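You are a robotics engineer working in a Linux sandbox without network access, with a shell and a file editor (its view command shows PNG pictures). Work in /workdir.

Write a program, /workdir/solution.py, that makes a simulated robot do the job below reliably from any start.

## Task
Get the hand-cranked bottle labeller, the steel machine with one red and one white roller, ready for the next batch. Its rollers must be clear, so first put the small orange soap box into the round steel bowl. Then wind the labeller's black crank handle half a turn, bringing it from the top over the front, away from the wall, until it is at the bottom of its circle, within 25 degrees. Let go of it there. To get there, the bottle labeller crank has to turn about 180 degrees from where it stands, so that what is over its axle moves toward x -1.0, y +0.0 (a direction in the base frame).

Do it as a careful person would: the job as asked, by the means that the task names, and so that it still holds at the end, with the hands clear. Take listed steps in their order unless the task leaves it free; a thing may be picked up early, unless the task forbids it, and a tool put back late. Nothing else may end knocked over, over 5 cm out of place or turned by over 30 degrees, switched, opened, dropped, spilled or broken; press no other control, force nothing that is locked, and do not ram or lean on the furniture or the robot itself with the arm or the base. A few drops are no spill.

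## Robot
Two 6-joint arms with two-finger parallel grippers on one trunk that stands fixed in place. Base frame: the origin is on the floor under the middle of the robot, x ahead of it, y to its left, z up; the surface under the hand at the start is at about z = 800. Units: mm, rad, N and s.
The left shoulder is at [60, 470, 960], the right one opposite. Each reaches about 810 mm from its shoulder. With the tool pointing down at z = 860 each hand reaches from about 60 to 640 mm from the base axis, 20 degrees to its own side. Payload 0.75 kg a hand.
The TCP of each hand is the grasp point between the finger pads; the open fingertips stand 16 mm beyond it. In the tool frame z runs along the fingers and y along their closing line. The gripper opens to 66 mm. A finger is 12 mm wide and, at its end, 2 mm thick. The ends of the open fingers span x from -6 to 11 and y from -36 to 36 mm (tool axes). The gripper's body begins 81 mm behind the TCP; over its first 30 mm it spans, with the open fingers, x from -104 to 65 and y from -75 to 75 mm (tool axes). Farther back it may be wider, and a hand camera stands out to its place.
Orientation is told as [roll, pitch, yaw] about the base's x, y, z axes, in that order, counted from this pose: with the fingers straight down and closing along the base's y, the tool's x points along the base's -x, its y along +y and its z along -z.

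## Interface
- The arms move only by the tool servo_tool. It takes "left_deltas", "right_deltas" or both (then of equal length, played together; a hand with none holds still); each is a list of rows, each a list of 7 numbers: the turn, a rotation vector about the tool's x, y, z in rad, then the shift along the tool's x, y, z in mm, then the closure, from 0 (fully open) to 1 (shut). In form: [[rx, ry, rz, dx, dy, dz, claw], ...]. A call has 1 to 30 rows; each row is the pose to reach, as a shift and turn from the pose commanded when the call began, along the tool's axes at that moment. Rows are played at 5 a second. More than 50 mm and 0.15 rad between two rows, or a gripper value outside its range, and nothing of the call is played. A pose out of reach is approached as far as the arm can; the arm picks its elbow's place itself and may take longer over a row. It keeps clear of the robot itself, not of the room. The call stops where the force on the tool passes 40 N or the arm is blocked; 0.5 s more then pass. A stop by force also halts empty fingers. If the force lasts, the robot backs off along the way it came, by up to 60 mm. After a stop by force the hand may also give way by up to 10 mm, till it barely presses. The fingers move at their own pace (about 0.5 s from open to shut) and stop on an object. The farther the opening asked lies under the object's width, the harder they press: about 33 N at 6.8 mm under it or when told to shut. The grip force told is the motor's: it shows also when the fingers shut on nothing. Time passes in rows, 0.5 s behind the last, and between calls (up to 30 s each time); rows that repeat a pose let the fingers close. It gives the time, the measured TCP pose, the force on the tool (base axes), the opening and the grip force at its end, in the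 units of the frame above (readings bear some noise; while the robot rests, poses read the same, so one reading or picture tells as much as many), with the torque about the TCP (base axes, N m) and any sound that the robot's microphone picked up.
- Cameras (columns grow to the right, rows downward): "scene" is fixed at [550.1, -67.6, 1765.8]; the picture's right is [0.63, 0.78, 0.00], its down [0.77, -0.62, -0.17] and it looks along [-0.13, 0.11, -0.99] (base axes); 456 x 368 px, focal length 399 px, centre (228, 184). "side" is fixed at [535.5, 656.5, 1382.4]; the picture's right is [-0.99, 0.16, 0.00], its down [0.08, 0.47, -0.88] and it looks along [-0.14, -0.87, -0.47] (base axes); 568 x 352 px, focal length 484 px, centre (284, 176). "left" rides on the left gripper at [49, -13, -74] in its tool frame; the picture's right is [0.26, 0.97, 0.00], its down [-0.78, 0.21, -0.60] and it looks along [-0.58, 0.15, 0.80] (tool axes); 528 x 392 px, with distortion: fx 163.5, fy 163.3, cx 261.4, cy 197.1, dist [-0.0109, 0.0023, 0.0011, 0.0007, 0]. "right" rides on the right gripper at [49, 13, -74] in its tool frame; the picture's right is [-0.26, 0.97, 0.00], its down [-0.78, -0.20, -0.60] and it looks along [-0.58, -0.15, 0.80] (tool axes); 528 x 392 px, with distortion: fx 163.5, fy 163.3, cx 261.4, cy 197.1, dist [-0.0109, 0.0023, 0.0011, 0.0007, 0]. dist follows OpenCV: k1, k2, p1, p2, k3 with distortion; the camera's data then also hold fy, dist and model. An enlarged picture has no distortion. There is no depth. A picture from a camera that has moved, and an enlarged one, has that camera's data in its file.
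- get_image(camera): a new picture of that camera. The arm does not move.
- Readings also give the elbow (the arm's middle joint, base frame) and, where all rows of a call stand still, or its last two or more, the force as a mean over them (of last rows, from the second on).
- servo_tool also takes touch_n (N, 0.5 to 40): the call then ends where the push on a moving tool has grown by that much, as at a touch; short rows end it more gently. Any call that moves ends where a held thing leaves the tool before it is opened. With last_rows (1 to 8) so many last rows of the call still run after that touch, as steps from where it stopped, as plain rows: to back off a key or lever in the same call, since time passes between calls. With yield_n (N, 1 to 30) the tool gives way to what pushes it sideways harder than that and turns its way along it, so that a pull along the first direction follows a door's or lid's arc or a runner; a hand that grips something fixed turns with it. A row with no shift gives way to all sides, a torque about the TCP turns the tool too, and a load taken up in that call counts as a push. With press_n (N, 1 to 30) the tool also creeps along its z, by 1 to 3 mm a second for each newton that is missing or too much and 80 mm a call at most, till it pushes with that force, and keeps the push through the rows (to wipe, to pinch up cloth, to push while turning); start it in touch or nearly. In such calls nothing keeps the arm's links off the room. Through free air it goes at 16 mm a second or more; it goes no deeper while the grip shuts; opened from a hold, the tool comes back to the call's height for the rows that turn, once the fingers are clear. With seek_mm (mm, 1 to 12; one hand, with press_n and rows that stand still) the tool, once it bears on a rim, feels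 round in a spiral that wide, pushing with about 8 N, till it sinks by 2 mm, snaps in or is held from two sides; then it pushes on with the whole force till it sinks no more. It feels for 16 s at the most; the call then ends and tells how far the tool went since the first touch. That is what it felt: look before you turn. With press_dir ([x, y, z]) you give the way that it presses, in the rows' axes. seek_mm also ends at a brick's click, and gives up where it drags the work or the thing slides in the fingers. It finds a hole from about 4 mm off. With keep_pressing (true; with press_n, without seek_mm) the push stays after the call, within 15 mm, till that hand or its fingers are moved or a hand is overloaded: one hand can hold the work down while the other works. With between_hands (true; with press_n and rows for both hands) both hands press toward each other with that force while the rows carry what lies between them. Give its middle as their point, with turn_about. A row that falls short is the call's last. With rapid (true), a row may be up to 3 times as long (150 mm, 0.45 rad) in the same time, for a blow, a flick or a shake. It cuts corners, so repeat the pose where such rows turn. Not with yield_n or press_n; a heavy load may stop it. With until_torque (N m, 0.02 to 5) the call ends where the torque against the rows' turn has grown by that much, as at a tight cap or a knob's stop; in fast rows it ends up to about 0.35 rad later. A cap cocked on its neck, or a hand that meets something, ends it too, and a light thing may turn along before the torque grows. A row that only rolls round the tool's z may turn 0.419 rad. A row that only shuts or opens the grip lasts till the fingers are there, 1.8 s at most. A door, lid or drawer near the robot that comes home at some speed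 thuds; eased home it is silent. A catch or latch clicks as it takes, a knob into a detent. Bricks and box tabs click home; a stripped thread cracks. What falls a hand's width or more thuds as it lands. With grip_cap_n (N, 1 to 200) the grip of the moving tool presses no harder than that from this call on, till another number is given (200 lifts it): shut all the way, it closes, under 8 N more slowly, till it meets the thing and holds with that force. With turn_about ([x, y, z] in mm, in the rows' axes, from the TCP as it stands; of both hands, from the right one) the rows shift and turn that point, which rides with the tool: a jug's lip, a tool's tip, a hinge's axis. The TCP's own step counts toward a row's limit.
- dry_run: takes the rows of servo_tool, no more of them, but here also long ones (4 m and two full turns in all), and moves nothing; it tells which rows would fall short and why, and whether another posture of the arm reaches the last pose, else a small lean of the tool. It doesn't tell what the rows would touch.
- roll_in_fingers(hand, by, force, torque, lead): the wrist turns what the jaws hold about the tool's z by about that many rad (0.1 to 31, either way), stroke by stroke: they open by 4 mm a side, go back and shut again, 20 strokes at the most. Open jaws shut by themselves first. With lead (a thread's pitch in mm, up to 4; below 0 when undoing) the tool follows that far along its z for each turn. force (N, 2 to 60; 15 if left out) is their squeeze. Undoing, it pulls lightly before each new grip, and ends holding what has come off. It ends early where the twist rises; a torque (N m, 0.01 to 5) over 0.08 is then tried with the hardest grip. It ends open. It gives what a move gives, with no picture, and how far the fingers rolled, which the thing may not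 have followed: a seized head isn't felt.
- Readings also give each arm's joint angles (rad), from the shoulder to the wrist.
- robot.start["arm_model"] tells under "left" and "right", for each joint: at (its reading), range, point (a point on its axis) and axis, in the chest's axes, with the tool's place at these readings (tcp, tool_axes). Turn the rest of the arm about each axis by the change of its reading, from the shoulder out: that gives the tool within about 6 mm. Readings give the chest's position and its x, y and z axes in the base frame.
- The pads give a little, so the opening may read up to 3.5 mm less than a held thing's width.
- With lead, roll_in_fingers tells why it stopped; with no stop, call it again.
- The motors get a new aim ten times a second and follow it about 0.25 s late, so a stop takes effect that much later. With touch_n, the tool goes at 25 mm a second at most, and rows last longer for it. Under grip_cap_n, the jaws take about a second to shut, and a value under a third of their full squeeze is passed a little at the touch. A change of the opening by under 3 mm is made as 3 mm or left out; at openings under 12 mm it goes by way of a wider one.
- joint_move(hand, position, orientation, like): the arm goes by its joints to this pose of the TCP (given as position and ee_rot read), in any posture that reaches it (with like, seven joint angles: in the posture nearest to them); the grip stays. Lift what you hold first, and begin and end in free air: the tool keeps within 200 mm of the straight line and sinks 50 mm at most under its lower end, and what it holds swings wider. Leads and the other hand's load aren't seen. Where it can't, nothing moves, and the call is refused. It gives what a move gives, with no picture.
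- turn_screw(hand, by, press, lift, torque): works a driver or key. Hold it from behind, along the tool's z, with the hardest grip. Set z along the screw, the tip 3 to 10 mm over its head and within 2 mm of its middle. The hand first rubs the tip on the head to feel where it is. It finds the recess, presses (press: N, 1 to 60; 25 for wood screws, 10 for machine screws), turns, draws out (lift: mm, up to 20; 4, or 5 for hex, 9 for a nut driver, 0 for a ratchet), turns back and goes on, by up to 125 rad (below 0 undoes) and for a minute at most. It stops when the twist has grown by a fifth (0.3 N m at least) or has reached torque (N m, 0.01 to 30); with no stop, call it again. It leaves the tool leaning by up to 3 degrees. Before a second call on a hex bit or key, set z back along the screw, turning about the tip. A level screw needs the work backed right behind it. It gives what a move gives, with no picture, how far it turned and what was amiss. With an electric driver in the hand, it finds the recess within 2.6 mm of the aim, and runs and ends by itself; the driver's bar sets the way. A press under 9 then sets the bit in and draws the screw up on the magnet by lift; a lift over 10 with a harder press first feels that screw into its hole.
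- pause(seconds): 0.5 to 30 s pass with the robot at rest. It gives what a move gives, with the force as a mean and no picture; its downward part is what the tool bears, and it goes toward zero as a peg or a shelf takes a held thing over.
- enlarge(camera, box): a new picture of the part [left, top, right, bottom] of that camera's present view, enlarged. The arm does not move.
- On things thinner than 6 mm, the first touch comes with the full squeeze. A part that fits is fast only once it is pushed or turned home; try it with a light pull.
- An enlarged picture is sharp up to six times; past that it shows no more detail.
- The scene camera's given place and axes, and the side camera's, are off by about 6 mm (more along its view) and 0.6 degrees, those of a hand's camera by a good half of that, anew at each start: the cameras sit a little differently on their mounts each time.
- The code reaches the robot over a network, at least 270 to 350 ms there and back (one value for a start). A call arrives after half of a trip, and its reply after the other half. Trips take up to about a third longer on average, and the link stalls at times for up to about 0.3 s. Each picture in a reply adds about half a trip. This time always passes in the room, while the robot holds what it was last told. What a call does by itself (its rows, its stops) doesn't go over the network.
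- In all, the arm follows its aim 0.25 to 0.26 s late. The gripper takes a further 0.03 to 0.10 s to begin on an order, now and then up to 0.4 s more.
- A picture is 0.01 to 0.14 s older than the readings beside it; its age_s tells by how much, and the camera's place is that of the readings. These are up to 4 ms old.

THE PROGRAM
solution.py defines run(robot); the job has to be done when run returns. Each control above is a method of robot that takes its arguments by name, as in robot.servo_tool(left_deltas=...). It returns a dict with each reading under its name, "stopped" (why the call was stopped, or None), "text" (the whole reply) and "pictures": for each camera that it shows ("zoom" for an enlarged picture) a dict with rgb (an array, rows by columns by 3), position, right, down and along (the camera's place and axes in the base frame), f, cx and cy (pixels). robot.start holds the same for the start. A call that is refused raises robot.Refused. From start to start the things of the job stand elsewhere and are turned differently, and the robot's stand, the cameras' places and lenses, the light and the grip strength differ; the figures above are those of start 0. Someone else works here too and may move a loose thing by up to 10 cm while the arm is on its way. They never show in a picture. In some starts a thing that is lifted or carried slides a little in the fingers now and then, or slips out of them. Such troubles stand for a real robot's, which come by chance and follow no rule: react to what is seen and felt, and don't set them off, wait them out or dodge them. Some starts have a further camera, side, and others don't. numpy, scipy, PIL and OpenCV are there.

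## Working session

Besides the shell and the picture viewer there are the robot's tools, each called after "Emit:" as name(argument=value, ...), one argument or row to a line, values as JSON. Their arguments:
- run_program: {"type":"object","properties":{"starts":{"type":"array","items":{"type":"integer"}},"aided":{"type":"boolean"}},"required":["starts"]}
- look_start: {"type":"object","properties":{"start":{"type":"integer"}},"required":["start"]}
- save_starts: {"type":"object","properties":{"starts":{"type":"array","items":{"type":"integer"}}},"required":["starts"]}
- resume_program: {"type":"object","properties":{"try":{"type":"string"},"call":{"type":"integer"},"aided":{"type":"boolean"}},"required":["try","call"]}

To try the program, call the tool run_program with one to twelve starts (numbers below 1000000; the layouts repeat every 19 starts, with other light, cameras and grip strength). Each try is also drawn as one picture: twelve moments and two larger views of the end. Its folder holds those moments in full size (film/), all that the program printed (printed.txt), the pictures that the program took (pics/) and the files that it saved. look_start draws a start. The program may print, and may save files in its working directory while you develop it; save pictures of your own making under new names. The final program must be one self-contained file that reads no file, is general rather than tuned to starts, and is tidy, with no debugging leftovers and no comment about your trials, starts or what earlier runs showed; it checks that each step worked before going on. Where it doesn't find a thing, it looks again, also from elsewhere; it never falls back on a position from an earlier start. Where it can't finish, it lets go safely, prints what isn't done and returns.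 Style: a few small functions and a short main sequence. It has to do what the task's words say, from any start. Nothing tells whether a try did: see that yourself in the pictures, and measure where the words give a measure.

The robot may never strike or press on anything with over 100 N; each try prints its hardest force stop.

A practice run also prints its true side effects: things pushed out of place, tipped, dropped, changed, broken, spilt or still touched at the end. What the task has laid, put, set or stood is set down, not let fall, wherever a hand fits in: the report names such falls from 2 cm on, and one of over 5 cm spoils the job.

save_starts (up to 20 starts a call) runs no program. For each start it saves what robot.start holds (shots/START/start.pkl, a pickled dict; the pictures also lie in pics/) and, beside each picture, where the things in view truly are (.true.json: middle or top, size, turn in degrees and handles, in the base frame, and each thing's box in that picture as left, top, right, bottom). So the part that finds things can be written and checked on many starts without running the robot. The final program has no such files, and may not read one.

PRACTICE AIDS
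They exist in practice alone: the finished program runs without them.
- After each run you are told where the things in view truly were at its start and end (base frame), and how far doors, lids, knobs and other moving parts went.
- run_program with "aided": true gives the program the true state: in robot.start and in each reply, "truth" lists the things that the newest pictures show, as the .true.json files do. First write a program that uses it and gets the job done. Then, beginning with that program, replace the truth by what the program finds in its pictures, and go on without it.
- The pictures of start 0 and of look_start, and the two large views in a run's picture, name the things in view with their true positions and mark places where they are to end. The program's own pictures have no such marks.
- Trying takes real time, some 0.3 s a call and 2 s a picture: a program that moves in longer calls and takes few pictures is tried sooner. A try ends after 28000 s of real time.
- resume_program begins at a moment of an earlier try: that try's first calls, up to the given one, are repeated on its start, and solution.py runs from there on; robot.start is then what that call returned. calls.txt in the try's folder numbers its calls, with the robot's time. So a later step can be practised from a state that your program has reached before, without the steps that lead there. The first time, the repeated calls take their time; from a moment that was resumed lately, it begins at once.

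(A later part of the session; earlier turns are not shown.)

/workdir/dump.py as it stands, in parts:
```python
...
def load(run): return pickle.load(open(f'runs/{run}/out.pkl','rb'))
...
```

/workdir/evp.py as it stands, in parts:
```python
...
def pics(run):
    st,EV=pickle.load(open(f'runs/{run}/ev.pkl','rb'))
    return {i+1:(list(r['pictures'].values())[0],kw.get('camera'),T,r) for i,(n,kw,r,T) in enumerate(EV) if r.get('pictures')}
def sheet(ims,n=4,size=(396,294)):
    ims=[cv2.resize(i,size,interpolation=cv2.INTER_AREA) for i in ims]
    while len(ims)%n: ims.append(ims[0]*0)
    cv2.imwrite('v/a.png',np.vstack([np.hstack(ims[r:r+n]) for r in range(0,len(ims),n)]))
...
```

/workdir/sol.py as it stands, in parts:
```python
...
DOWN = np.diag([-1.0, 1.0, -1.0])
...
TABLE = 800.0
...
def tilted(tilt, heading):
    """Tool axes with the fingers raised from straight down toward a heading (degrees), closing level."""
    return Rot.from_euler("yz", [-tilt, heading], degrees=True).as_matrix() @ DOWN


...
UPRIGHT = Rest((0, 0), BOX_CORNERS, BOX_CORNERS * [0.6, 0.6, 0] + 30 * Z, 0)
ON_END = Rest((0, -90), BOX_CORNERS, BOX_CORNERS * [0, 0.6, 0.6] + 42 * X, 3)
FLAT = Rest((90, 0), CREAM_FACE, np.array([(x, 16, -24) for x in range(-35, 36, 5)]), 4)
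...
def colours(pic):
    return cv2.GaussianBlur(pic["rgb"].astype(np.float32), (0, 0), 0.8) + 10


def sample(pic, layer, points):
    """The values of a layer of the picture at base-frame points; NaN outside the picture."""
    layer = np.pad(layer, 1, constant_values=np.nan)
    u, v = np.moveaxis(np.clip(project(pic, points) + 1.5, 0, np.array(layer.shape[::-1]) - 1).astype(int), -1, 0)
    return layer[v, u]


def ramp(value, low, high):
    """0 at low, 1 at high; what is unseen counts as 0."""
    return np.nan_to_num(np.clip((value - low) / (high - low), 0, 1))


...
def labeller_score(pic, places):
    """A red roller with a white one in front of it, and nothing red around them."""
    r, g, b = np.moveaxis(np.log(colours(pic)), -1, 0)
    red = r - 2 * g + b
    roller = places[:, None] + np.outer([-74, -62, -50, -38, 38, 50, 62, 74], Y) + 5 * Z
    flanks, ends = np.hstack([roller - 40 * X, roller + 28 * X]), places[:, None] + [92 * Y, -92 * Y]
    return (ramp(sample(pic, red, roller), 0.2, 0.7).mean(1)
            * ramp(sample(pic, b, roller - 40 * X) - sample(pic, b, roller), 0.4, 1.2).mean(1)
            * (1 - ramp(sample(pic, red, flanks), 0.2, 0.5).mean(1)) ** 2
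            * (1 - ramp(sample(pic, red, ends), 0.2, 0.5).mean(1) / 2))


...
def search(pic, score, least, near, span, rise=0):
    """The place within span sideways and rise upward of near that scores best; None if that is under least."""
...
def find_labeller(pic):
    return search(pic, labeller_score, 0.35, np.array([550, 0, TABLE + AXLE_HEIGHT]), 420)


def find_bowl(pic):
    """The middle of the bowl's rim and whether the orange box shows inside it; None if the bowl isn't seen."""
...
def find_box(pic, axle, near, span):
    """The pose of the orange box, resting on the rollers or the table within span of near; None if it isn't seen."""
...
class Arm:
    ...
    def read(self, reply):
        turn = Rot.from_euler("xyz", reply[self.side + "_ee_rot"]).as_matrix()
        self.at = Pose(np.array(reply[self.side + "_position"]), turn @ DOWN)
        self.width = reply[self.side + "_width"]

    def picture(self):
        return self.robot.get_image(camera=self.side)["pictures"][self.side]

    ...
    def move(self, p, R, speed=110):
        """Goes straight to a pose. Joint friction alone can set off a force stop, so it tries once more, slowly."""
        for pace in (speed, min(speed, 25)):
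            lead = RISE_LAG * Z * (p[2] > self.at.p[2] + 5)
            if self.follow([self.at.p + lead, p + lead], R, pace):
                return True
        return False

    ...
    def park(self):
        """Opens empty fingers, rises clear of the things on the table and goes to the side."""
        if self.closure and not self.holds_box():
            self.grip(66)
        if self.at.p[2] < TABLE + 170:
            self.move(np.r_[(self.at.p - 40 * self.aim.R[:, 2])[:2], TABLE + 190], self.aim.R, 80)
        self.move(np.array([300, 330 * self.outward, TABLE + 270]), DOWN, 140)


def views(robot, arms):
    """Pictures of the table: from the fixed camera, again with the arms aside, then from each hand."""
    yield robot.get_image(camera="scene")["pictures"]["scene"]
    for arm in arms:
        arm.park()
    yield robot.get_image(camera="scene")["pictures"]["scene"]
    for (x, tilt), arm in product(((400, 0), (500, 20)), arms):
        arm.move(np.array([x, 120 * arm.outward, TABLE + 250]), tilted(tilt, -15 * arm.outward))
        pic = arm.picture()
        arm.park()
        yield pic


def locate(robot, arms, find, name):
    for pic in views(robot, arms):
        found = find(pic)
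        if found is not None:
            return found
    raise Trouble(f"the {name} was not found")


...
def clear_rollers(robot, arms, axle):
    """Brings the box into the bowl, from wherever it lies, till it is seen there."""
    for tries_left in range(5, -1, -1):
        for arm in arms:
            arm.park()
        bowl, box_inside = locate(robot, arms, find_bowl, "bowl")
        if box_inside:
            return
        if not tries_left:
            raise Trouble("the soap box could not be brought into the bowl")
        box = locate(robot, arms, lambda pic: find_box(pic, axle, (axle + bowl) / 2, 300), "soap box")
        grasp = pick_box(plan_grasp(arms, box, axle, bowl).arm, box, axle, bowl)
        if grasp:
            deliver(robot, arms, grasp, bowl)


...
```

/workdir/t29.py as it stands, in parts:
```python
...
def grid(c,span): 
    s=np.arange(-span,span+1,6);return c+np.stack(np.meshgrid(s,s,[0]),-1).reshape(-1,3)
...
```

```bash
cd /workdir && cat > t31.py <<'E'
import pickle,sys; from sol import *; from evp import *; from t29 import grid
np.set_printoptions(precision=2,suppress=True,linewidth=200)
from multiprocessing import Pool
def one(s):
    P=pics(f'024_start{s}');out=[]
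    for k,(pic,cam,T,r) in P.items():
        box=np.array(T['picked soap box']['centre'],float);axle=box+[20,0,-42];c=np.array([550,0,875.])
        g=grid(c,420);sc=labeller_score(pic,g);d=norm(g-axle,axis=1)
        b=find_box(pic,axle,axle-100*X,300);bw=find_bowl(pic)
        out.append(f"{sc[d<45].max():.2f}/{sc[d>45].max():.2f} e{d[sc.argmax()]:3.0f} {'B' if b is not None and norm(b.p-box)<45 else '-' if b is None else 'x'}{'W' if bw else '-'}")
    return out
if __name__=='__main__':
    with Pool(2) as p: R=p.map(one,(538,11,535,12))
    for i in range(12): print('LR'[i//6],i%6,' | '.join(r[i] for r in R))
    P=pics('024_start535');sheet([bgr(v[0],str(i)) for i,v in enumerate(P.values())],6,(264,196))
E
python t31.py
```

```text
L 0 0.34/0.24 e 36 -W | 0.53/0.19 e 27 BW | 0.16/0.08 e 16 BW | 0.52/0.18 e 23 BW
L 1 0.51/0.24 e 23 BW | 0.23/0.20 e 38 BW | 0.30/0.09 e 10 BW | 0.59/0.26 e 31 BW
L 2 0.45/0.16 e 23 BW | 0.35/0.18 e 26 BW | 0.25/0.10 e 10 BW | 0.60/0.34 e 21 BW
L 3 0.31/0.20 e 19 B- | 0.54/0.18 e 22 B- | 0.22/0.18 e 13 B- | 0.42/0.17 e 21 B-
L 4 0.25/0.19 e 19 B- | 0.07/0.15 e321 -- | 0.18/0.17 e 10 B- | 0.13/0.13 e 25 --
L 5 0.23/0.21 e 24 -- | 0.63/0.20 e 21 B- | 0.15/0.20 e319 B- | 0.30/0.20 e  8 B-
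R 0 0.52/0.15 e 17 BW | 0.32/0.21 e  4 -W | 0.21/0.11 e 14 B- | 0.65/0.29 e 31 BW
R 1 0.37/0.15 e 34 BW | 0.52/0.20 e  8 BW | 0.22/0.11 e  9 B- | 0.65/0.23 e 20 BW
R 2 0.18/0.11 e 28 BW | 0.36/0.26 e 14 BW | 0.12/0.09 e 15 B- | 0.64/0.17 e 14 BW
R 3 0.37/0.17 e 30 B- | 0.35/0.19 e 20 B- | 0.26/0.10 e 17 B- | 0.67/0.19 e  6 B-
R 4 0.45/0.14 e 18 B- | 0.27/0.18 e 28 -- | 0.20/0.09 e 15 B- | 0.21/0.11 e 13 --
R 5 0.46/0.14 e 18 B- | 0.28/0.19 e 22 B- | 0.20/0.07 e 32 B- | 0.57/0.27 e 18 B-
```

View /workdir/v/a.png

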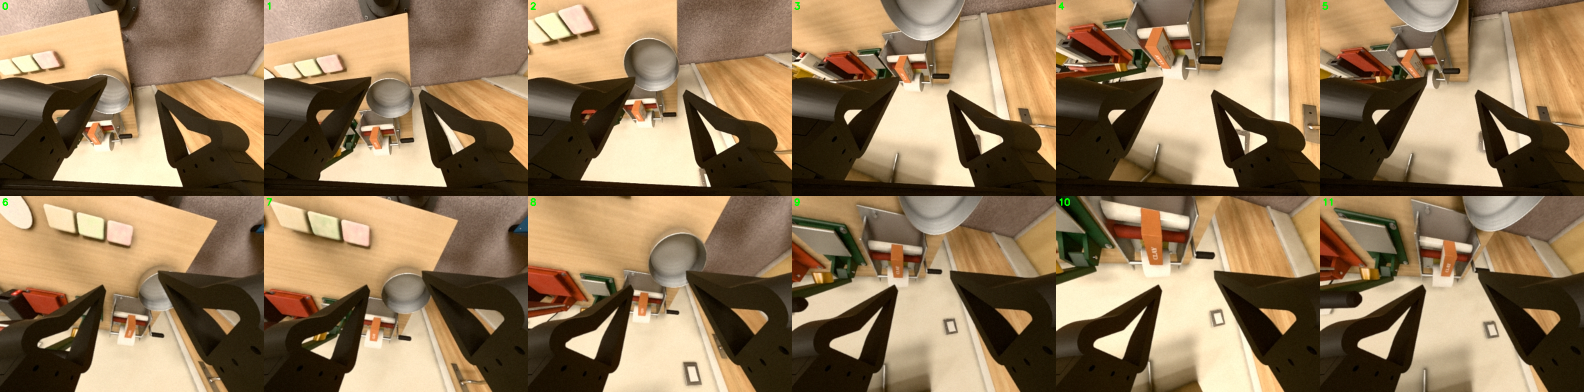

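```bash
cd /workdir && cat > t32.py <<'E'
import pickle,sys; from sol import *; from evp import *
np.set_printoptions(precision=2,suppress=True,linewidth=200)
def parts(pic,p):
    places=p[None]
    r, g, b = np.moveaxis(np.log(colours(pic)), -1, 0)
    red = r - 2 * g + b
    roller = places[:, None] + np.outer([-74, -62, -50, -38, 38, 50, 62, 74], Y) + 5 * Z
    flanks, ends = np.hstack([roller - 40 * X, roller + 28 * X]), places[:, None] + [92 * Y, -92 * Y]
    return f"red {sample(pic, red, roller)[0]} wh {np.median(sample(pic, b, roller - 40 * X) - sample(pic, b, roller)):.2f} fl {np.percentile(sample(pic, red, flanks),[50,90])} med {np.median(red):.2f}"
for s in (535,540,500,514):
    pic=pickle.load(open(f'shots/{s}/start.pkl','rb'))['pictures']['scene'];print(s,parts(pic,find_labeller(pic)))
for s,ks in ((535,(1,7,9)),(538,(1,8)),(12,(7,))):
    P=list(pics(f'024_start{s}').values())
    for k in ks:
        pic=P[k][0];a=np.array(P[k][2]['picked soap box']['centre'])+[20,0,-42.];print(s,k,parts(pic,search(pic,labeller_score,-1,a,36)))
E
python t32.py
```

```text
535 red [0.44 0.46 0.46 0.45 0.43 0.43 0.46 0.44] wh 1.42 fl [-0.07 -0.04] med -0.08
540 red [0.43 0.48 0.42 0.44 0.42 0.46 0.43 0.42] wh 1.47 fl [-0.07 -0.04] med -0.08
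500 red [0.64 0.61 0.62 0.61 0.61 0.6  0.63 0.64] wh 1.48 fl [0.02 0.03] med 0.04
514 red [0.68 0.72 0.71 0.71 0.72 0.71 0.72 0.75] wh 1.56 fl [0.02 0.03] med -0.00
535 1 red [ 0.38  0.44  0.39 -0.03  0.37  0.39  0.39  0.39] wh 1.72 fl [-0.07  0.  ] med -0.10
535 7 red [-0.42  0.42  0.42  0.31  0.29  0.41  0.39  0.27] wh 1.61 fl [-0.05 -0.04] med -0.13
535 9 red [0.32 0.38 0.37 0.36 0.43 0.42 0.28 0.28] wh 2.25 fl [-0.05  0.08] med -0.14
538 1 red [0.18 0.5  0.5  0.54 0.44 0.51 0.48 0.52] wh 1.80 fl [-0.    0.09] med -0.05
538 8 red [-0.02 -0.39 -0.36  0.45  0.42  0.46  0.43  0.36] wh 1.38 fl [-0.07  0.01] med -0.06
12 7 red [0.6  0.6  0.51 0.53 0.5  0.51 0.49 0.57] wh 2.13 fl [-0.04  0.09] med -0.10
```

```bash
cd /workdir && cat > t33.py <<'E'
import pickle,sys,glob,json; from sol import *; from evp import *; from t29 import grid
from multiprocessing import Pool
np.set_printoptions(precision=2,suppress=True,linewidth=200)
def score(pic,places,lo,hi,flo,fhi,ew):
    r, g, b = np.moveaxis(np.log(colours(pic)), -1, 0)
    red = r - 2 * g + b; red-=np.median(red)
    roller = places[:, None] + np.outer([-74, -62, -50, -38, 38, 50, 62, 74], Y) + 5 * Z
    flanks, ends = np.hstack([roller - 40 * X, roller + 28 * X]), places[:, None] + [92 * Y, -92 * Y]
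    return (ramp(sample(pic, red, roller), lo, hi).mean(1)
            * ramp(sample(pic, b, roller - 40 * X) - sample(pic, b, roller), 0.4, 1.2).mean(1)
            * (1 - ramp(sample(pic, red, flanks), flo, fhi).mean(1)) ** 2
            * (1 - ramp(sample(pic, red, ends), flo, fhi).mean(1) *ew))
V=[(.2,.6,.2,.5,.5),(.25,.5,.2,.4,.5),(.3,.5,.15,.35,.5),(.3,.5,.15,.35,.7)]
def one(c):
    kind,pic,axle=c;g=grid(np.array([550,0,875.]),420);d=norm(g-axle,axis=1)
    return [(sc[d<45].max(),sc[d>60].max(),d[sc.argmax()]) for sc in [labeller_score(pic,g)]+[score(pic,g,*v) for v in V]]
C=[]
for d in sorted(glob.glob('shots/*')):
    pic=pickle.load(open(d+'/start.pkl','rb'))['pictures']['scene']
    T={t['name']:t for t in json.load(open(d+'/pics/000_scene.true.json'))['things']}
    C.append(('scene',pic,np.array(T['picked soap box']['centre'])+[20,0,-42.]))
for s in (538,11,535,12):
    for i,(pic,cam,T,r) in enumerate(pics(f'024_start{s}').values()):
        if i%6!=4: C.append(('hand',pic,np.array(T['picked soap box']['centre'])+[20,0,-42.]))
with Pool(2) as p: R=np.array(p.map(one,C))
for kind in ('scene','hand'):
    A=R[[c[0]==kind for c in C]]
    for j in range(len(V)+1): print(kind,j,'T',np.percentile(A[:,j,0],[0,10,50]),'F',np.percentile(A[:,j,1],[50,90,100]),'err',np.percentile(A[:,j,2],[50,90,100]),'min T-F',(A[:,j,0]-A[:,j,1]).min().round(2))
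E
python t33.py
```

```text
scene 0 T [0.44 0.56 0.75] F [0.26 0.39 0.43] err [ 8.94 16.2  27.86] min T-F 0.24
scene 1 T [0.7  0.8  0.95] F [0.33 0.43 0.47] err [10.2  16.49 25.61] min T-F 0.38
scene 2 T [0.8  0.97 1.  ] F [0.39 0.46 0.5 ] err [10.77 16.77 24.08] min T-F 0.43
scene 3 T [0.8  0.97 1.  ] F [0.38 0.46 0.5 ] err [10.77 16.77 22.63] min T-F 0.43
scene 4 T [0.8  0.97 1.  ] F [0.38 0.46 0.5 ] err [10.77 16.77 22.63] min T-F 0.43
hand 0 T [0.12 0.2  0.36] F [0.18 0.21 0.34] err [ 20.49  32.21 319.33] min T-F -0.05
hand 1 T [0.28 0.34 0.57] F [0.25 0.3  0.5 ] err [18.65 32.32 39.29] min T-F 0.09
hand 2 T [0.35 0.37 0.7 ] F [0.25 0.31 0.5 ] err [18.16 31.34 39.29] min T-F 0.1
hand 3 T [0.33 0.35 0.6 ] F [0.25 0.31 0.5 ] err [18.   31.32 39.29] min T-F 0.08
hand 4 T [0.33 0.35 0.59] F [0.25 0.31 0.5 ] err [19.07 32.08 39.29] min T-F 0.08
```

```bash
cd /workdir && python - <<'E'
s=open('sol.py').read()
def rep(a,b):
    global s
    assert s.count(a)==1,a
    s=s.replace(a,b)
rep("    red = r - 2 * g + b\n","    red = r - 2 * g + b - np.median(r - 2 * g + b)\n")
rep("ramp(sample(pic, red, roller), 0.2, 0.7)","ramp(sample(pic, red, roller), 0.25, 0.55)")
rep("ramp(sample(pic, red, flanks), 0.2, 0.5)","ramp(sample(pic, red, flanks), 0.2, 0.4)")
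rep("ramp(sample(pic, red, ends), 0.2, 0.5)","ramp(sample(pic, red, ends), 0.2, 0.4)")
rep("search(pic, labeller_score, 0.35,","search(pic, labeller_score, 0.52,")
rep("BOX_CORNERS * [0, 0.6, 0.6] + 42 * X, 3)","BOX_CORNERS * [0, 0.6, 0.6] + 42 * X, 4)")
rep(s[s.index("def views("):s.index("def locate(")],'''def views(robot, arms):
    """Pictures of the table with the arms aside: from the fixed camera, then from each hand in several places."""
    for arm in arms:
        arm.park()
    yield robot.get_image(camera="scene")["pictures"]["scene"]
    for (x, y, tilt), arm in product(((400, 120, 0), (450, 60, 15), (530, 50, 35)), arms):
        arm.move(np.array([x, y * arm.outward, TABLE + 255]), tilted(tilt, -25 * arm.outward))
        pic = arm.picture()
        arm.park()
        yield pic


''')
rep('''        self.move(np.array([300, 330 * self.outward, TABLE + 270]), DOWN, 140)
''','''        aside = np.array([300, 330 * self.outward, TABLE + 270])
        if norm(self.at.p - aside) > 40:
            self.move(aside, DOWN, 140)
''')
rep('''        for arm in arms:
            arm.park()
        bowl, box_inside =''','''        bowl, box_inside =''')
open('sol.py','w').write(s)
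E
cat sol.py dev.py > solution.py; sed -n '/^def let_go/,/^# -.*the crank/p' sol.py; awk 'length>120' sol.py; python -m pyflakes sol.py 2>&1 | head
```

```text
def let_go(arm):
    """Opens the fingers round the box that has been set down, and leaves upward."""
    arm.move(arm.at.p, arm.aim.R, 50)
    arm.grip(min(arm.width + 24, 66))
    arm.move(arm.at.p + 100 * Z - 30 * arm.aim.R[:, 2], arm.aim.R, 60)


def set_in_bowl(arm, grasp, bowl):
    """Sights the rim from beside the bowl and from over it, then sets the box on its floor if all is well."""
    heading, tilt = heading_of(bowl - arm.shoulder), max(np.degrees(np.arccos(-grasp.R[2, 2])) / 2, 10)
    while tilt < 45 and not arm.reaches(bowl + 100 * Z, tilted(tilt, heading)):
        tilt += 3
    R, ahead = tilted(tilt, heading), tilted(90, heading)[:, 2]
    beside = 75 * arm.outward * np.cross(Z, ahead) - 3 * tilt * ahead
    for offset, least, span, rise in ((beside + 170 * Z, 0.28, 132, 24), (115 * Z - 25 * ahead, 0.22, 36, 15)):
        near = np.r_[bowl[:2], TABLE + BOWL_HEIGHT]
        arm.move(near + offset, R, 80)
        bowl = search(arm.picture(), bowl_score, least, near, span, rise) if arm.holds_box() else None
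        if bowl is None:
            return
    down = bowl - BOWL_DEPTH * Z - R @ grasp.foot - 5 * ahead
    down[2] = max(down[2], bowl[2] - (R @ HAND_CAMERA)[2]) - 5
    arm.settle(down + 85 * Z, R)
    arm.move(down, R, 30)
    if arm.holds_box() and arm.at.p[2] < down[2] + 40:
        let_go(arm)


def deliver(robot, arms, grasp, bowl):
    """Takes the held box to the bowl, looking for the bowl anew if need be; else sets it back where it was."""
    arm = grasp.arm
    try:
        for _ in range(3):
            set_in_bowl(arm, grasp, bowl)
            arm.park()
            if not arm.holds_box():
                return
            bowl, _ = locate(robot, arms, find_bowl, "bowl")
        raise Trouble("the soap box could not be lowered into the bowl")
    finally:
        if arm.holds_box():
            arm.move(grasp.p + 90 * Z, grasp.R, 80)
            arm.move(grasp.p, grasp.R, 30)
            let_go(arm)


def clear_rollers(robot, arms, axle):
    """Brings the box into the bowl, from wherever it lies, till it is seen there."""
    for tries_left in range(5, -1, -1):
        bowl, box_inside = locate(robot, arms, find_bowl, "bowl")
        if box_inside:
            return
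        if not tries_left:
            raise Trouble("the soap box could not be brought into the bowl")
        box = locate(robot, arms, lambda pic: find_box(pic, axle, (axle + bowl) / 2, 300), "soap box")
        grasp = pick_box(plan_grasp(arms, box, axle, bowl).arm, box, axle, bowl)
        if grasp:
            deliver(robot, arms, grasp, bowl)


# ---------------------------------------------------------------- the crank
python3.13: No module named pyflakes
```

Emit:
run_program(
  starts=[538,535,540,514,558,545,29,33],
)

```text
start 538: the program ran to its end; ended at 125 s after 62 calls; force stops 0; side effects: none; picture: runs/025_start538/film.png
truly, at the start (base frame, mm): picked soap box middle [678.0, -80.0, 917.0], turned 180.0 degrees; steel wash bowl middle [466.0, -44.0, 838.0], turned 81.0 degrees; bottle labeller crank middle [698.0, -51.0, 886.0], turned to 0.0 degrees (shut 0.0, open 360.0); unstamped soap bar middle [360.0, -257.0, 812.0], turned -90.0 degrees; unstamped soap bar middle [360.0, -342.0, 812.0], turned -90.0 degrees; unstamped soap bar middle [360.0, -427.0, 812.0], turned -90.0 degrees; bottle labeller idle roller middle [658.0, -80.0, 875.0], turned to 9.6 degrees (shut 0.0, open 360.0)
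truly, at the end (base frame, mm): picked soap box middle [470.0, -55.0, 839.0], turned -134.0 degrees; steel wash bowl middle [466.0, -44.0, 838.0], turned 81.0 degrees; bottle labeller crank middle [697.0, -51.0, 864.0], turned to 175.6 degrees (shut 0.0, open 360.0); unstamped soap bar middle [360.0, -342.0, 812.0], turned -90.0 degrees; unstamped soap bar middle [360.0, -257.0, 812.0], turned -90.0 degrees; unstamped soap bar middle [360.0, -427.0, 812.0], turned -90.0 degrees; coaster blank middle [360.0, -567.0, 803.0], turned -90.0 degrees
truly, parts that move: bottle labeller crank turns from 0 (shut) to 360 (open) degrees: 0 at the start, -0.3 to 175.6 on the way, 175.6 at the end; bottle labeller idle roller turns from 0 (shut) to 360 (open) degrees: 9.6 at the start, 8.6 to 9.6 on the way, 9.2 at the end; soap stamping press handle turns from 0 (shut) to 40 (open) degrees: -0 at the start, -0 to -0 on the way, -0 at the end; coaster heat press handle turns from 0 (shut) to 40 (open) degrees: -0 at the start, -0 to -0 on the way, -0 at the end; room light switch rocker turns from -7 (shut) to 7 (open) degrees: 7 at the start, 7 to 7 on the way, 7 at the end
Done: the soap box is in the bowl and the crank handle is at the bottom.

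start 535: the program ran to its end; ended at 126 s after 60 calls; force stops 0; side effects: none; picture: runs/025_start535/film.png
truly, at the start (base frame, mm): picked soap box middle [678.0, -80.0, 917.0], turned 180.0 degrees; steel wash bowl middle [510.0, 10.0, 838.0], turned -56.0 degrees; bottle labeller crank middle [698.0, -51.0, 886.0], turned to 0.0 degrees (shut 0.0, open 360.0); unstamped soap bar middle [360.0, -178.0, 812.0], turned -90.0 degrees; unstamped soap bar middle [360.0, -263.0, 812.0], turned -90.0 degrees; unstamped soap bar middle [360.0, -348.0, 812.0], turned -90.0 degrees; bottle labeller idle roller middle [658.0, -80.0, 875.0], turned to 9.6 degrees (shut 0.0, open 360.0)
truly, at the end (base frame, mm): picked soap box middle [508.0, 19.0, 839.0], turned -131.0 degrees; steel wash bowl middle [509.0, 10.0, 838.0], turned -56.0 degrees; bottle labeller crank middle [700.0, -51.0, 864.0], turned to 189.3 degrees (shut 0.0, open 360.0); unstamped soap bar middle [360.0, -348.0, 812.0], turned -90.0 degrees; unstamped soap bar middle [360.0, -263.0, 812.0], turned -90.0 degrees; unstamped soap bar middle [360.0, -178.0, 812.0], turned -90.0 degrees; coaster blank middle [360.0, -488.0, 803.0], turned -90.0 degrees; coaster blank middle [360.0, -598.0, 803.0], turned -90.0 degrees; soap stamping press handle middle [731.0, -300.0, 973.0], turned to -0.0 degrees (shut 0.0, open 40.0)
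truly, parts that move: bottle labeller crank turns from 0 (shut) to 360 (open) degrees: 0 at the start, 0 to 189.3 on the way, 189.3 at the end; bottle labeller idle roller turns from 0 (shut) to 360 (open) degrees: 9.6 at the start, 9.6 to 9.8 on the way, 9.7 at the end; soap stamping press handle turns from 0 (shut) to 40 (open) degrees: -0 at the start, -0 to -0 on the way, -0 at the end; coaster heat press handle turns from 0 (shut) to 40 (open) degrees: -0 at the start, -0 to -0 on the way, -0 at the end; room light switch rocker turns from -7 (shut) to 7 (open) degrees: 7 at the start, 7 to 7 on the way, 7 at the end
Done: the soap box is in the bowl and the crank handle is at the bottom.

start 540: the program ran to its end; ended at 117 s after 59 calls; force stops 0; side effects: none; picture: runs/025_start540/film.png
truly, at the start (base frame, mm): picked soap box middle [678.0, -80.0, 917.0], turned 180.0 degrees; steel wash bowl middle [405.0, 17.0, 838.0], turned 176.0 degrees; bottle labeller crank middle [698.0, -51.0, 886.0], turned to 0.0 degrees (shut 0.0, open 360.0); unstamped soap bar middle [426.0, -210.0, 812.0], turned -90.0 degrees; unstamped soap bar middle [426.0, -295.0, 812.0], turned -90.0 degrees; unstamped soap bar middle [426.0, -380.0, 812.0], turned -90.0 degrees; bottle labeller idle roller middle [658.0, -80.0, 875.0], turned to 9.6 degrees (shut 0.0, open 360.0); soap stamping press handle middle [731.0, -300.0, 973.0], turned to -0.0 degrees (shut 0.0, open 40.0)
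truly, at the end (base frame, mm): picked soap box middle [414.0, 11.0, 839.0], turned -124.0 degrees; steel wash bowl middle [405.0, 17.0, 838.0], turned 176.0 degrees; bottle labeller crank middle [700.0, -51.0, 864.0], turned to 189.9 degrees (shut 0.0, open 360.0); unstamped soap bar middle [426.0, -295.0, 812.0], turned -90.0 degrees; unstamped soap bar middle [426.0, -380.0, 812.0], turned -90.0 degrees; unstamped soap bar middle [426.0, -210.0, 812.0], turned -90.0 degrees; coaster blank middle [426.0, -520.0, 803.0], turned -90.0 degrees; coaster blank middle [426.0, -630.0, 803.0], turned -90.0 degrees
truly, parts that move: bottle labeller crank turns from 0 (shut) to 360 (open) degrees: 0 at the start, 0 to 189.9 on the way, 189.9 at the end; bottle labeller idle roller turns from 0 (shut) to 360 (open) degrees: 9.6 at the start, 9.2 to 9.6 on the way, 9.2 at the end; soap stamping press handle turns from 0 (shut) to 40 (open) degrees: -0 at the start, -0 to -0 on the way, -0 at the end; coaster heat press handle turns from 0 (shut) to 40 (open) degrees: -0 at the start, -0 to -0 on the way, -0 at the end; room light switch rocker turns from -7 (shut) to 7 (open) degrees: 7 at the start, 7 to 7 on the way, 7 at the end
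Done: the soap box is in the bowl and the crank handle is at the bottom.

start 514: the program ran to its end; ended at 116 s after 59 calls; force stops 0; side effects: none; picture: runs/025_start514/film.png
truly, at the start (base frame, mm): picked soap box middle [678.0, -80.0, 917.0], turned -180.0 degrees; steel wash bowl middle [503.0, 7.0, 838.0], turned 124.0 degrees; bottle labeller crank middle [698.0, -51.0, 886.0], turned to 0.0 degrees (shut 0.0, open 360.0); unstamped soap bar middle [436.0, -210.0, 812.0], turned -90.0 degrees; unstamped soap bar middle [436.0, -295.0, 812.0], turned -90.0 degrees; unstamped soap bar middle [436.0, -380.0, 812.0], turned -90.0 degrees; bottle labeller idle roller middle [658.0, -80.0, 875.0], turned to 9.6 degrees (shut 0.0, open 360.0)
truly, at the end (base frame, mm): picked soap box middle [509.0, 10.0, 839.0], turned -137.0 degrees; steel wash bowl middle [502.0, 7.0, 838.0], turned 125.0 degrees; bottle labeller crank middle [698.0, -51.0, 864.0], turned to 179.9 degrees (shut 0.0, open 360.0); unstamped soap bar middle [436.0, -295.0, 812.0], turned -90.0 degrees; unstamped soap bar middle [436.0, -380.0, 812.0], turned -90.0 degrees; unstamped soap bar middle [436.0, -210.0, 812.0], turned -90.0 degrees; coaster blank middle [436.0, -520.0, 803.0], turned -90.0 degrees; coaster blank middle [436.0, -630.0, 803.0], turned -90.0 degrees; soap stamping press handle middle [731.0, -300.0, 973.0], turned to -0.0 degrees (shut 0.0, open 40.0)
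truly, parts that move: bottle labeller crank turns from 0 (shut) to 360 (open) degrees: 0 at the start, 0 to 179.9 on the way, 179.9 at the end; bottle labeller idle roller turns from 0 (shut) to 360 (open) degrees: 9.6 at the start, 9.6 to 11.5 on the way, 11.5 at the end; soap stamping press handle turns from 0 (shut) to 40 (open) degrees: -0 at the start, -0 to -0 on the way, -0 at the end; coaster heat press handle turns from 0 (shut) to 40 (open) degrees: -0 at the start, -0 to -0 on the way, -0 at the end; room light switch rocker turns from -7 (shut) to 7 (open) degrees: 7 at the start, 7 to 7 on the way, 7 at the end
Done: the soap box is in the bowl and the crank handle is at the bottom.

start 558: the program ran to its end; ended at 122 s after 59 calls; force stops 0; side effects: none; picture: runs/025_start558/film.png
truly, at the start (base frame, mm): picked soap box middle [678.0, -80.0, 917.0], turned 180.0 degrees; steel wash bowl middle [406.0, -26.0, 838.0], turned 172.0 degrees; bottle labeller crank middle [698.0, -51.0, 886.0], turned to 0.0 degrees (shut 0.0, open 360.0); unstamped soap bar middle [303.0, -210.0, 812.0], turned -90.0 degrees; unstamped soap bar middle [303.0, -295.0, 812.0], turned -90.0 degrees; unstamped soap bar middle [303.0, -380.0, 812.0], turned -90.0 degrees; bottle labeller idle roller middle [658.0, -80.0, 875.0], turned to 9.6 degrees (shut 0.0, open 360.0); coaster blank middle [303.0, -520.0, 803.0], turned -90.0 degrees
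truly, at the end (base frame, mm): picked soap box middle [418.0, -26.0, 839.0], turned -130.0 degrees; steel wash bowl middle [406.0, -26.0, 838.0], turned 172.0 degrees; bottle labeller crank middle [699.0, -51.0, 864.0], turned to 186.4 degrees (shut 0.0, open 360.0); unstamped soap bar middle [303.0, -295.0, 812.0], turned -90.0 degrees; unstamped soap bar middle [303.0, -380.0, 812.0], turned -90.0 degrees; unstamped soap bar middle [303.0, -210.0, 812.0], turned -90.0 degrees; coaster blank middle [303.0, -520.0, 803.0], turned -90.0 degrees; coaster blank middle [303.0, -630.0, 803.0], turned -90.0 degrees
truly, parts that move: bottle labeller crank turns from 0 (shut) to 360 (open) degrees: 0 at the start, 0 to 186.4 on the way, 186.4 at the end; bottle labeller idle roller turns from 0 (shut) to 360 (open) degrees: 9.6 at the start, 8.4 to 10.3 on the way, 10.3 at the end; soap stamping press handle turns from 0 (shut) to 40 (open) degrees: -0 at the start, -0 to -0 on the way, -0 at the end; coaster heat press handle turns from 0 (shut) to 40 (open) degrees: -0 at the start, -0 to -0 on the way, -0 at the end; room light switch rocker turns from -7 (shut) to 7 (open) degrees: 7 at the start, 7 to 7 on the way, 7 at the end
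Done: the soap box is in the bowl and the crank handle is at the bottom.

start 545: the program ran to its end; ended at 119 s after 59 calls; force stops 0; side effects: none; picture: runs/025_start545/film.png
truly, at the start (base frame, mm): picked soap box middle [678.0, -80.0, 917.0], turned -180.0 degrees; steel wash bowl middle [483.0, -35.0, 838.0], turned 118.0 degrees; bottle labeller crank middle [698.0, -51.0, 886.0], turned to 0.0 degrees (shut 0.0, open 360.0); unstamped soap bar middle [310.0, -210.0, 812.0], turned -90.0 degrees; unstamped soap bar middle [310.0, -295.0, 812.0], turned -90.0 degrees; unstamped soap bar middle [310.0, -380.0, 812.0], turned -90.0 degrees; bottle labeller idle roller middle [658.0, -80.0, 875.0], turned to 9.6 degrees (shut 0.0, open 360.0)
truly, at the end (base frame, mm): picked soap box middle [487.0, -33.0, 839.0], turned -134.0 degrees; steel wash bowl middle [483.0, -35.0, 838.0], turned 118.0 degrees; bottle labeller crank middle [698.0, -51.0, 864.0], turned to 180.5 degrees (shut 0.0, open 360.0); unstamped soap bar middle [310.0, -295.0, 812.0], turned -90.0 degrees; unstamped soap bar middle [310.0, -380.0, 812.0], turned -90.0 degrees; unstamped soap bar middle [310.0, -210.0, 812.0], turned -90.0 degrees; coaster blank middle [310.0, -520.0, 803.0], turned -90.0 degrees; coaster blank middle [310.0, -630.0, 803.0], turned -90.0 degrees; soap stamping press handle middle [731.0, -300.0, 973.0], turned to -0.0 degrees (shut 0.0, open 40.0)
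truly, parts that move: bottle labeller crank turns from 0 (shut) to 360 (open) degrees: 0 at the start, 0 to 180.5 on the way, 180.5 at the end; bottle labeller idle roller turns from 0 (shut) to 360 (open) degrees: 9.6 at the start, 9.4 to 9.6 on the way, 9.4 at the end; soap stamping press handle turns from 0 (shut) to 40 (open) degrees: -0 at the start, -0 to -0 on the way, -0 at the end; coaster heat press handle turns from 0 (shut) to 40 (open) degrees: -0 at the start, -0 to -0 on the way, -0 at the end; room light switch rocker turns from -7 (shut) to 7 (open) degrees: 7 at the start, 7 to 7 on the way, 7 at the end
Done: the soap box is in the bowl and the crank handle is at the bottom.

start 29: the program ran to its end; ended at 199 s after 100 calls; force stops 0; side effects: none; picture: runs/025_start29/film.png
truly, at the start (base frame, mm): picked soap box middle [678.0, -80.0, 917.0], turned 180.0 degrees; steel wash bowl middle [458.0, -51.0, 838.0], turned -100.0 degrees; bottle labeller crank middle [698.0, -51.0, 886.0], turned to 0.0 degrees (shut 0.0, open 360.0); unstamped soap bar middle [360.0, -276.0, 812.0], turned -90.0 degrees; unstamped soap bar middle [360.0, -361.0, 812.0], turned -90.0 degrees; bottle labeller idle roller middle [658.0, -80.0, 875.0], turned to 9.6 degrees (shut 0.0, open 360.0); unstamped soap bar middle [360.0, -446.0, 812.0], turned -90.0 degrees
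truly, at the end (base frame, mm): picked soap box middle [455.0, -59.0, 839.0], turned -133.0 degrees; steel wash bowl middle [458.0, -51.0, 838.0], turned -100.0 degrees; bottle labeller crank middle [696.0, -51.0, 865.0], turned to 167.0 degrees (shut 0.0, open 360.0); unstamped soap bar middle [360.0, -361.0, 812.0], turned -90.0 degrees; unstamped soap bar middle [360.0, -276.0, 812.0], turned -90.0 degrees; unstamped soap bar middle [360.0, -446.0, 812.0], turned -90.0 degrees; coaster blank middle [360.0, -586.0, 803.0], turned -90.0 degrees; soap stamping press handle middle [731.0, -300.0, 973.0], turned to -0.0 degrees (shut 0.0, open 40.0)
truly, parts that move: bottle labeller crank turns from 0 (shut) to 360 (open) degrees: 0 at the start, 0 to 167 on the way, 167 at the end; bottle labeller idle roller turns from 0 (shut) to 360 (open) degrees: 9.6 at the start, 9.6 to 17 on the way, 17 at the end; soap stamping press handle turns from 0 (shut) to 40 (open) degrees: -0 at the start, -0 to -0 on the way, -0 at the end; coaster heat press handle turns from 0 (shut) to 40 (open) degrees: -0 at the start, -0 to -0 on the way, -0 at the end; room light switch rocker turns from -7 (shut) to 7 (open) degrees: 7 at the start, 7 to 7 on the way, 7 at the end
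Done: the soap box is in the bowl and the crank handle is at the bottom.

start 33: the program ran to its end; ended at 126 s after 61 calls; force stops 0; side effects: none; picture: runs/025_start33/film.png
truly, at the start (base frame, mm): picked soap box middle [678.0, -80.0, 917.0], turned -180.0 degrees; steel wash bowl middle [385.0, -24.0, 838.0], turned -83.0 degrees; bottle labeller crank middle [698.0, -51.0, 886.0], turned to 0.0 degrees (shut 0.0, open 360.0); unstamped soap bar middle [360.0, -256.0, 812.0], turned -90.0 degrees; unstamped soap bar middle [360.0, -341.0, 812.0], turned -90.0 degrees; unstamped soap bar middle [360.0, -426.0, 812.0], turned -90.0 degrees; bottle labeller idle roller middle [658.0, -80.0, 875.0], turned to 9.6 degrees (shut 0.0, open 360.0)
truly, at the end (base frame, mm): picked soap box middle [389.0, -29.0, 839.0], turned -124.0 degrees; steel wash bowl middle [385.0, -24.0, 838.0], turned -83.0 degrees; bottle labeller crank middle [698.0, -51.0, 864.0], turned to 177.5 degrees (shut 0.0, open 360.0); unstamped soap bar middle [360.0, -341.0, 812.0], turned -90.0 degrees; unstamped soap bar middle [360.0, -256.0, 812.0], turned -90.0 degrees; unstamped soap bar middle [360.0, -426.0, 812.0], turned -90.0 degrees; coaster blank middle [360.0, -566.0, 803.0], turned -90.0 degrees; soap stamping press handle middle [731.0, -300.0, 973.0], turned to -0.0 degrees (shut 0.0, open 40.0)
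truly, parts that move: bottle labeller crank turns from 0 (shut) to 360 (open) degrees: 0 at the start, 0 to 177.5 on the way, 177.5 at the end; bottle labeller idle roller turns from 0 (shut) to 360 (open) degrees: 9.6 at the start, 9.6 to 20.6 on the way, 20.6 at the end; soap stamping press handle turns from 0 (shut) to 40 (open) degrees: -0 at the start, -0 to -0 on the way, -0 at the end; coaster heat press handle turns from 0 (shut) to 40 (open) degrees: -0 at the start, -0 to -0 on the way, -0 at the end; room light switch rocker turns from -7 (shut) to 7 (open) degrees: 7 at the start, 7 to 7 on the way, 7 at the end
Done: the soap box is in the bowl and the crank handle is at the bottom.
```

```bash
cd /workdir && awk -F'[ ]' '{n=($1=="#")?$2:$1; if(n>=30 && n<=76) print}' runs/025_start29/log.txt | sed 's/ box .*//' | cut -c1-120; sed -n '/^def sight_handle/,$p' sol.py
```

```text
30 l 67.2 [635. 109. 968.] lag [ 3. -2.  2.] F [-16.   8.   2.] w 66 c None 
# 31 find_handle [693.  50. 931.]
32 l 69.7 [656.  91. 958.] lag [ 2. -2. -1.] F [-20.   8.   2.] w 66 c None 
# 33 find_handle [691.  51. 932.]
34 l 73.3 [690.  58. 931.] lag [ 0. -2.  1.] F [-27.  13.   2.] w 66 c None 
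35 l 75.4 [690.  56. 931.] lag [ 1. -1.  1.] F [-5.  3.  4.] w 26 c None 
36 l 78.4 [662.  57. 901.] lag [-0. -1. 23.] F [ 24. -10.  -6.] w 27 c None 
37 l 81.2 [644.  59. 879.] lag [-2. -4. 22.] F [ 20.  -8. -11.] w 27 c None 
38 l 84.2 [641.  59. 873.] lag [-3. -3. -1.] F [ 6. -2. -0.] w 27 c None 
39 l 87.1 [649.  55. 849.] lag [ 1.  1. -4.] F [-12.   6.  12.] w 27 c None 
# 39 pull_handle None
40 l 88.2 [649.  55. 849.] lag [ 0. -0.  0.] F [ 1. -2.  1.] w 27 c None 
41 l 89.5 [649.  55. 848.] lag [ 0. -0.  1.] F [-2.  1.  3.] w 66 c None 
42 l 92.7 [592. 109. 893.] lag [ 1.  2. 19.] F [ 15. -11.  -9.] w 66 c None 
43 l 93.8 [585. 112. 908.] lag [-0.  0. 18.] F [ 14.  -8. -10.] w 66 c None 
# 44 find_handle [645.  49. 858.]
45 l 96.6 [609.  91. 887.] lag [ 1. -3. -3.] F [-12.   9.   6.] w 66 c None 
# 46 find_handle [640.  51. 862.]
47 l 99.8 [610.  90. 886.] lag [ 0. -2. -3.] F [-9.  9.  6.] w 12 c None 
48 l 101.4 [616.  76. 883.] lag [ 1. -2. -4.] F [-11.  11.   8.] w 12 c None 
49 l 102.7 [617.  75. 879.] lag [ 0. -2. -3.] F [-10.   9.   9.] w 12 c None 
50 l 106.2 [636.  63. 848.] lag [ 5.  5. -1.] F [-14.   6.  10.] w 12 c None 
51 l 109.1 [666.  64. 838.] lag [ 3.  3. -1.] F [-16.   6.  11.] w 12 c None 
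# 51 push_handle None
52 l 110.1 [667.  64. 837.] lag [-0.  0.  0.] F [-8.  5.  8.] w 12 c None 
53 l 113.3 [667.  64. 837.] lag [-0.  0.  0.] F [-2.  0.  0.] w 66 c None 
54 l 116.6 [611. 118. 882.] lag [-1.  2. 20.] F [ 16. -11.  -9.] w 66 c None 
55 l 118.1 [629. 110. 872.] lag [ 2.  1. -3.] F [-13.   7.   6.] w 66 c None 
# 56 find_handle [681.  48. 825.]
57 l 120.5 [646.  88. 854.] lag [ 1. -0. -4.] F [-13.   9.   8.] w 66 c None 
# 58 find_handle [676.  51. 829.]
59 l 123.8 [646.  87. 854.] lag [ 0.  1. -3.] F [-9.  6.  8.] w 12 c None 
60 l 125.4 [652.  76. 850.] lag [ 1. -1. -2.] F [-13.   9.   8.] w 12 c None 
61 l 127.7 [668.  68. 840.] lag [ 2.  0. -1.] F [-16.   7.  11.] w 12 c None 
# 61 push_handle None
62 l 128.8 [669.  67. 840.] lag [-0.  0. -0.] F [ 2. -1.  1.] w 12 c None 
63 l 130.1 [668.  67. 840.] lag [0. 0. 0.] F [ 0. -0.  0.] w 66 c None 
64 l 133.4 [612. 122. 884.] lag [ 0.  2. 20.] F [ 15. -10.  -9.] w 66 c None 
65 l 134.8 [628. 113. 871.] lag [ 2. -2. -2.] F [-14.   9.   6.] w 66 c None 
# 66 find_handle [678.  51. 829.]
67 l 137.3 [641.  93. 857.] lag [ 2. -3. -2.] F [-14.  10.   8.] w 66 c None 
# 68 find_handle [677.  51. 830.]
69 l 140.4 [642.  91. 858.] lag [ 1. -1. -3.] F [-5.  4.  6.] w 12 c None 
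70 l 142.3 [653.  75. 848.] lag [ 0. -1. -1.] F [-13.  10.  10.] w 12 c None 
71 l 144.6 [668.  68. 841.] lag [ 1.  1. -0.] F [-15.   6.  10.] w 12 c None 
# 71 push_handle None
72 l 145.7 [669.  68. 841.] lag [-0.  0.  0.] F [-12.   6.   9.] w 12 c None 
73 l 148.1 [669.  67. 842.] lag [-0.  0. -1.] F [-3.  1.  3.] w 66 c None 
74 l 151.4 [610. 123. 886.] lag [ 3. -0. 21.] F [ 15. -10. -10.] w 66 c None 
75 l 152.8 [626. 114. 870.] lag [ 5. -3. -2.] F [-14.   8.   6.] w 66 c None 
# 76 find_handle [680.  49. 827.]
def sight_handle(arm, near):
    handle = close_in(arm, Pose(near, np.eye(3)), lambda seen: Pose(seen.p + 5 * Y, CRANK_HAND),
                      lambda pic, last: find_handle(pic, last.p))
    if handle is None:
        raise Trouble("the crank handle was not found")
    return handle.p


def sweep(arm, start, first, last):
    """Leads the tool, which is at start for the angle first, round the handle's circle to the angle last."""
    angles = np.linspace(first, last, 2 + int(abs(last - first) / 3))
    for part in np.array_split(angles[1:], 1 + len(angles) // 14):
        arm.follow(start - on_circle(first) + on_circle(part), CRANK_HAND, 16)


def pull_handle(arm, handle, angle, goal):
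    """Over the top and front: draws the handle along, loose between the fingers, so that it can turn in them."""
    if arm.settle(handle + 5 * Y, CRANK_HAND):
        arm.grip(26)
        sweep(arm, handle + 5 * Y, angle, goal)


def push_handle(arm, handle, angle, goal):
    """Under the axle the fingers have no room round the handle: pushes it on in the notch between their tips."""
    arm.grip(12)
    if arm.settle(handle - 38 * CRANK_FINGERS, CRANK_HAND):
        sweep(arm, handle - 29 * CRANK_FINGERS + arm.aim.p - arm.at.p, angle, goal)


def wind_crank(arm, axle):
    """Winds the handle stroke by stroke, and measures its angle after each."""
    handle = sight_handle(arm, axle + HANDLE_OUT * Y + on_circle(0))
    hub, angle = handle - on_circle(0), 0
    for _ in range(6):
        stroke, goal = (pull_handle, 130) if angle < 80 else (push_handle, 176)
        stroke(arm, handle, angle, goal)
        arm.back_off(FAR)
        handle = sight_handle(arm, hub + on_circle(110 if stroke is pull_handle else goal))
        angle = (np.degrees(np.arctan2(hub[0] - handle[0], handle[2] - hub[2])) + 60) % 360 - 60
        if angle > 170:
            break
    if abs(angle - 180) > 20:
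        raise Trouble(f"the crank stands {angle:.0f} degrees from the top")


def run(robot):
    arms = [Arm(robot, "left"), Arm(robot, "right")]
    steps = ["put the soap box into the bowl", "wind the crank to the bottom"]
    try:
        axle = locate(robot, arms, find_labeller, "labeller")
        clear_rollers(robot, arms, axle)
        steps.pop(0)
        wind_crank(arms[0], axle)
        print("Done: the soap box is in the bowl and the crank handle is at the bottom.")
    except (Trouble, robot.Refused) as trouble:
        print(f"Not done: {'; '.join(steps)}. Reason: {trouble}.")
    for arm in arms:
        arm.park()
```

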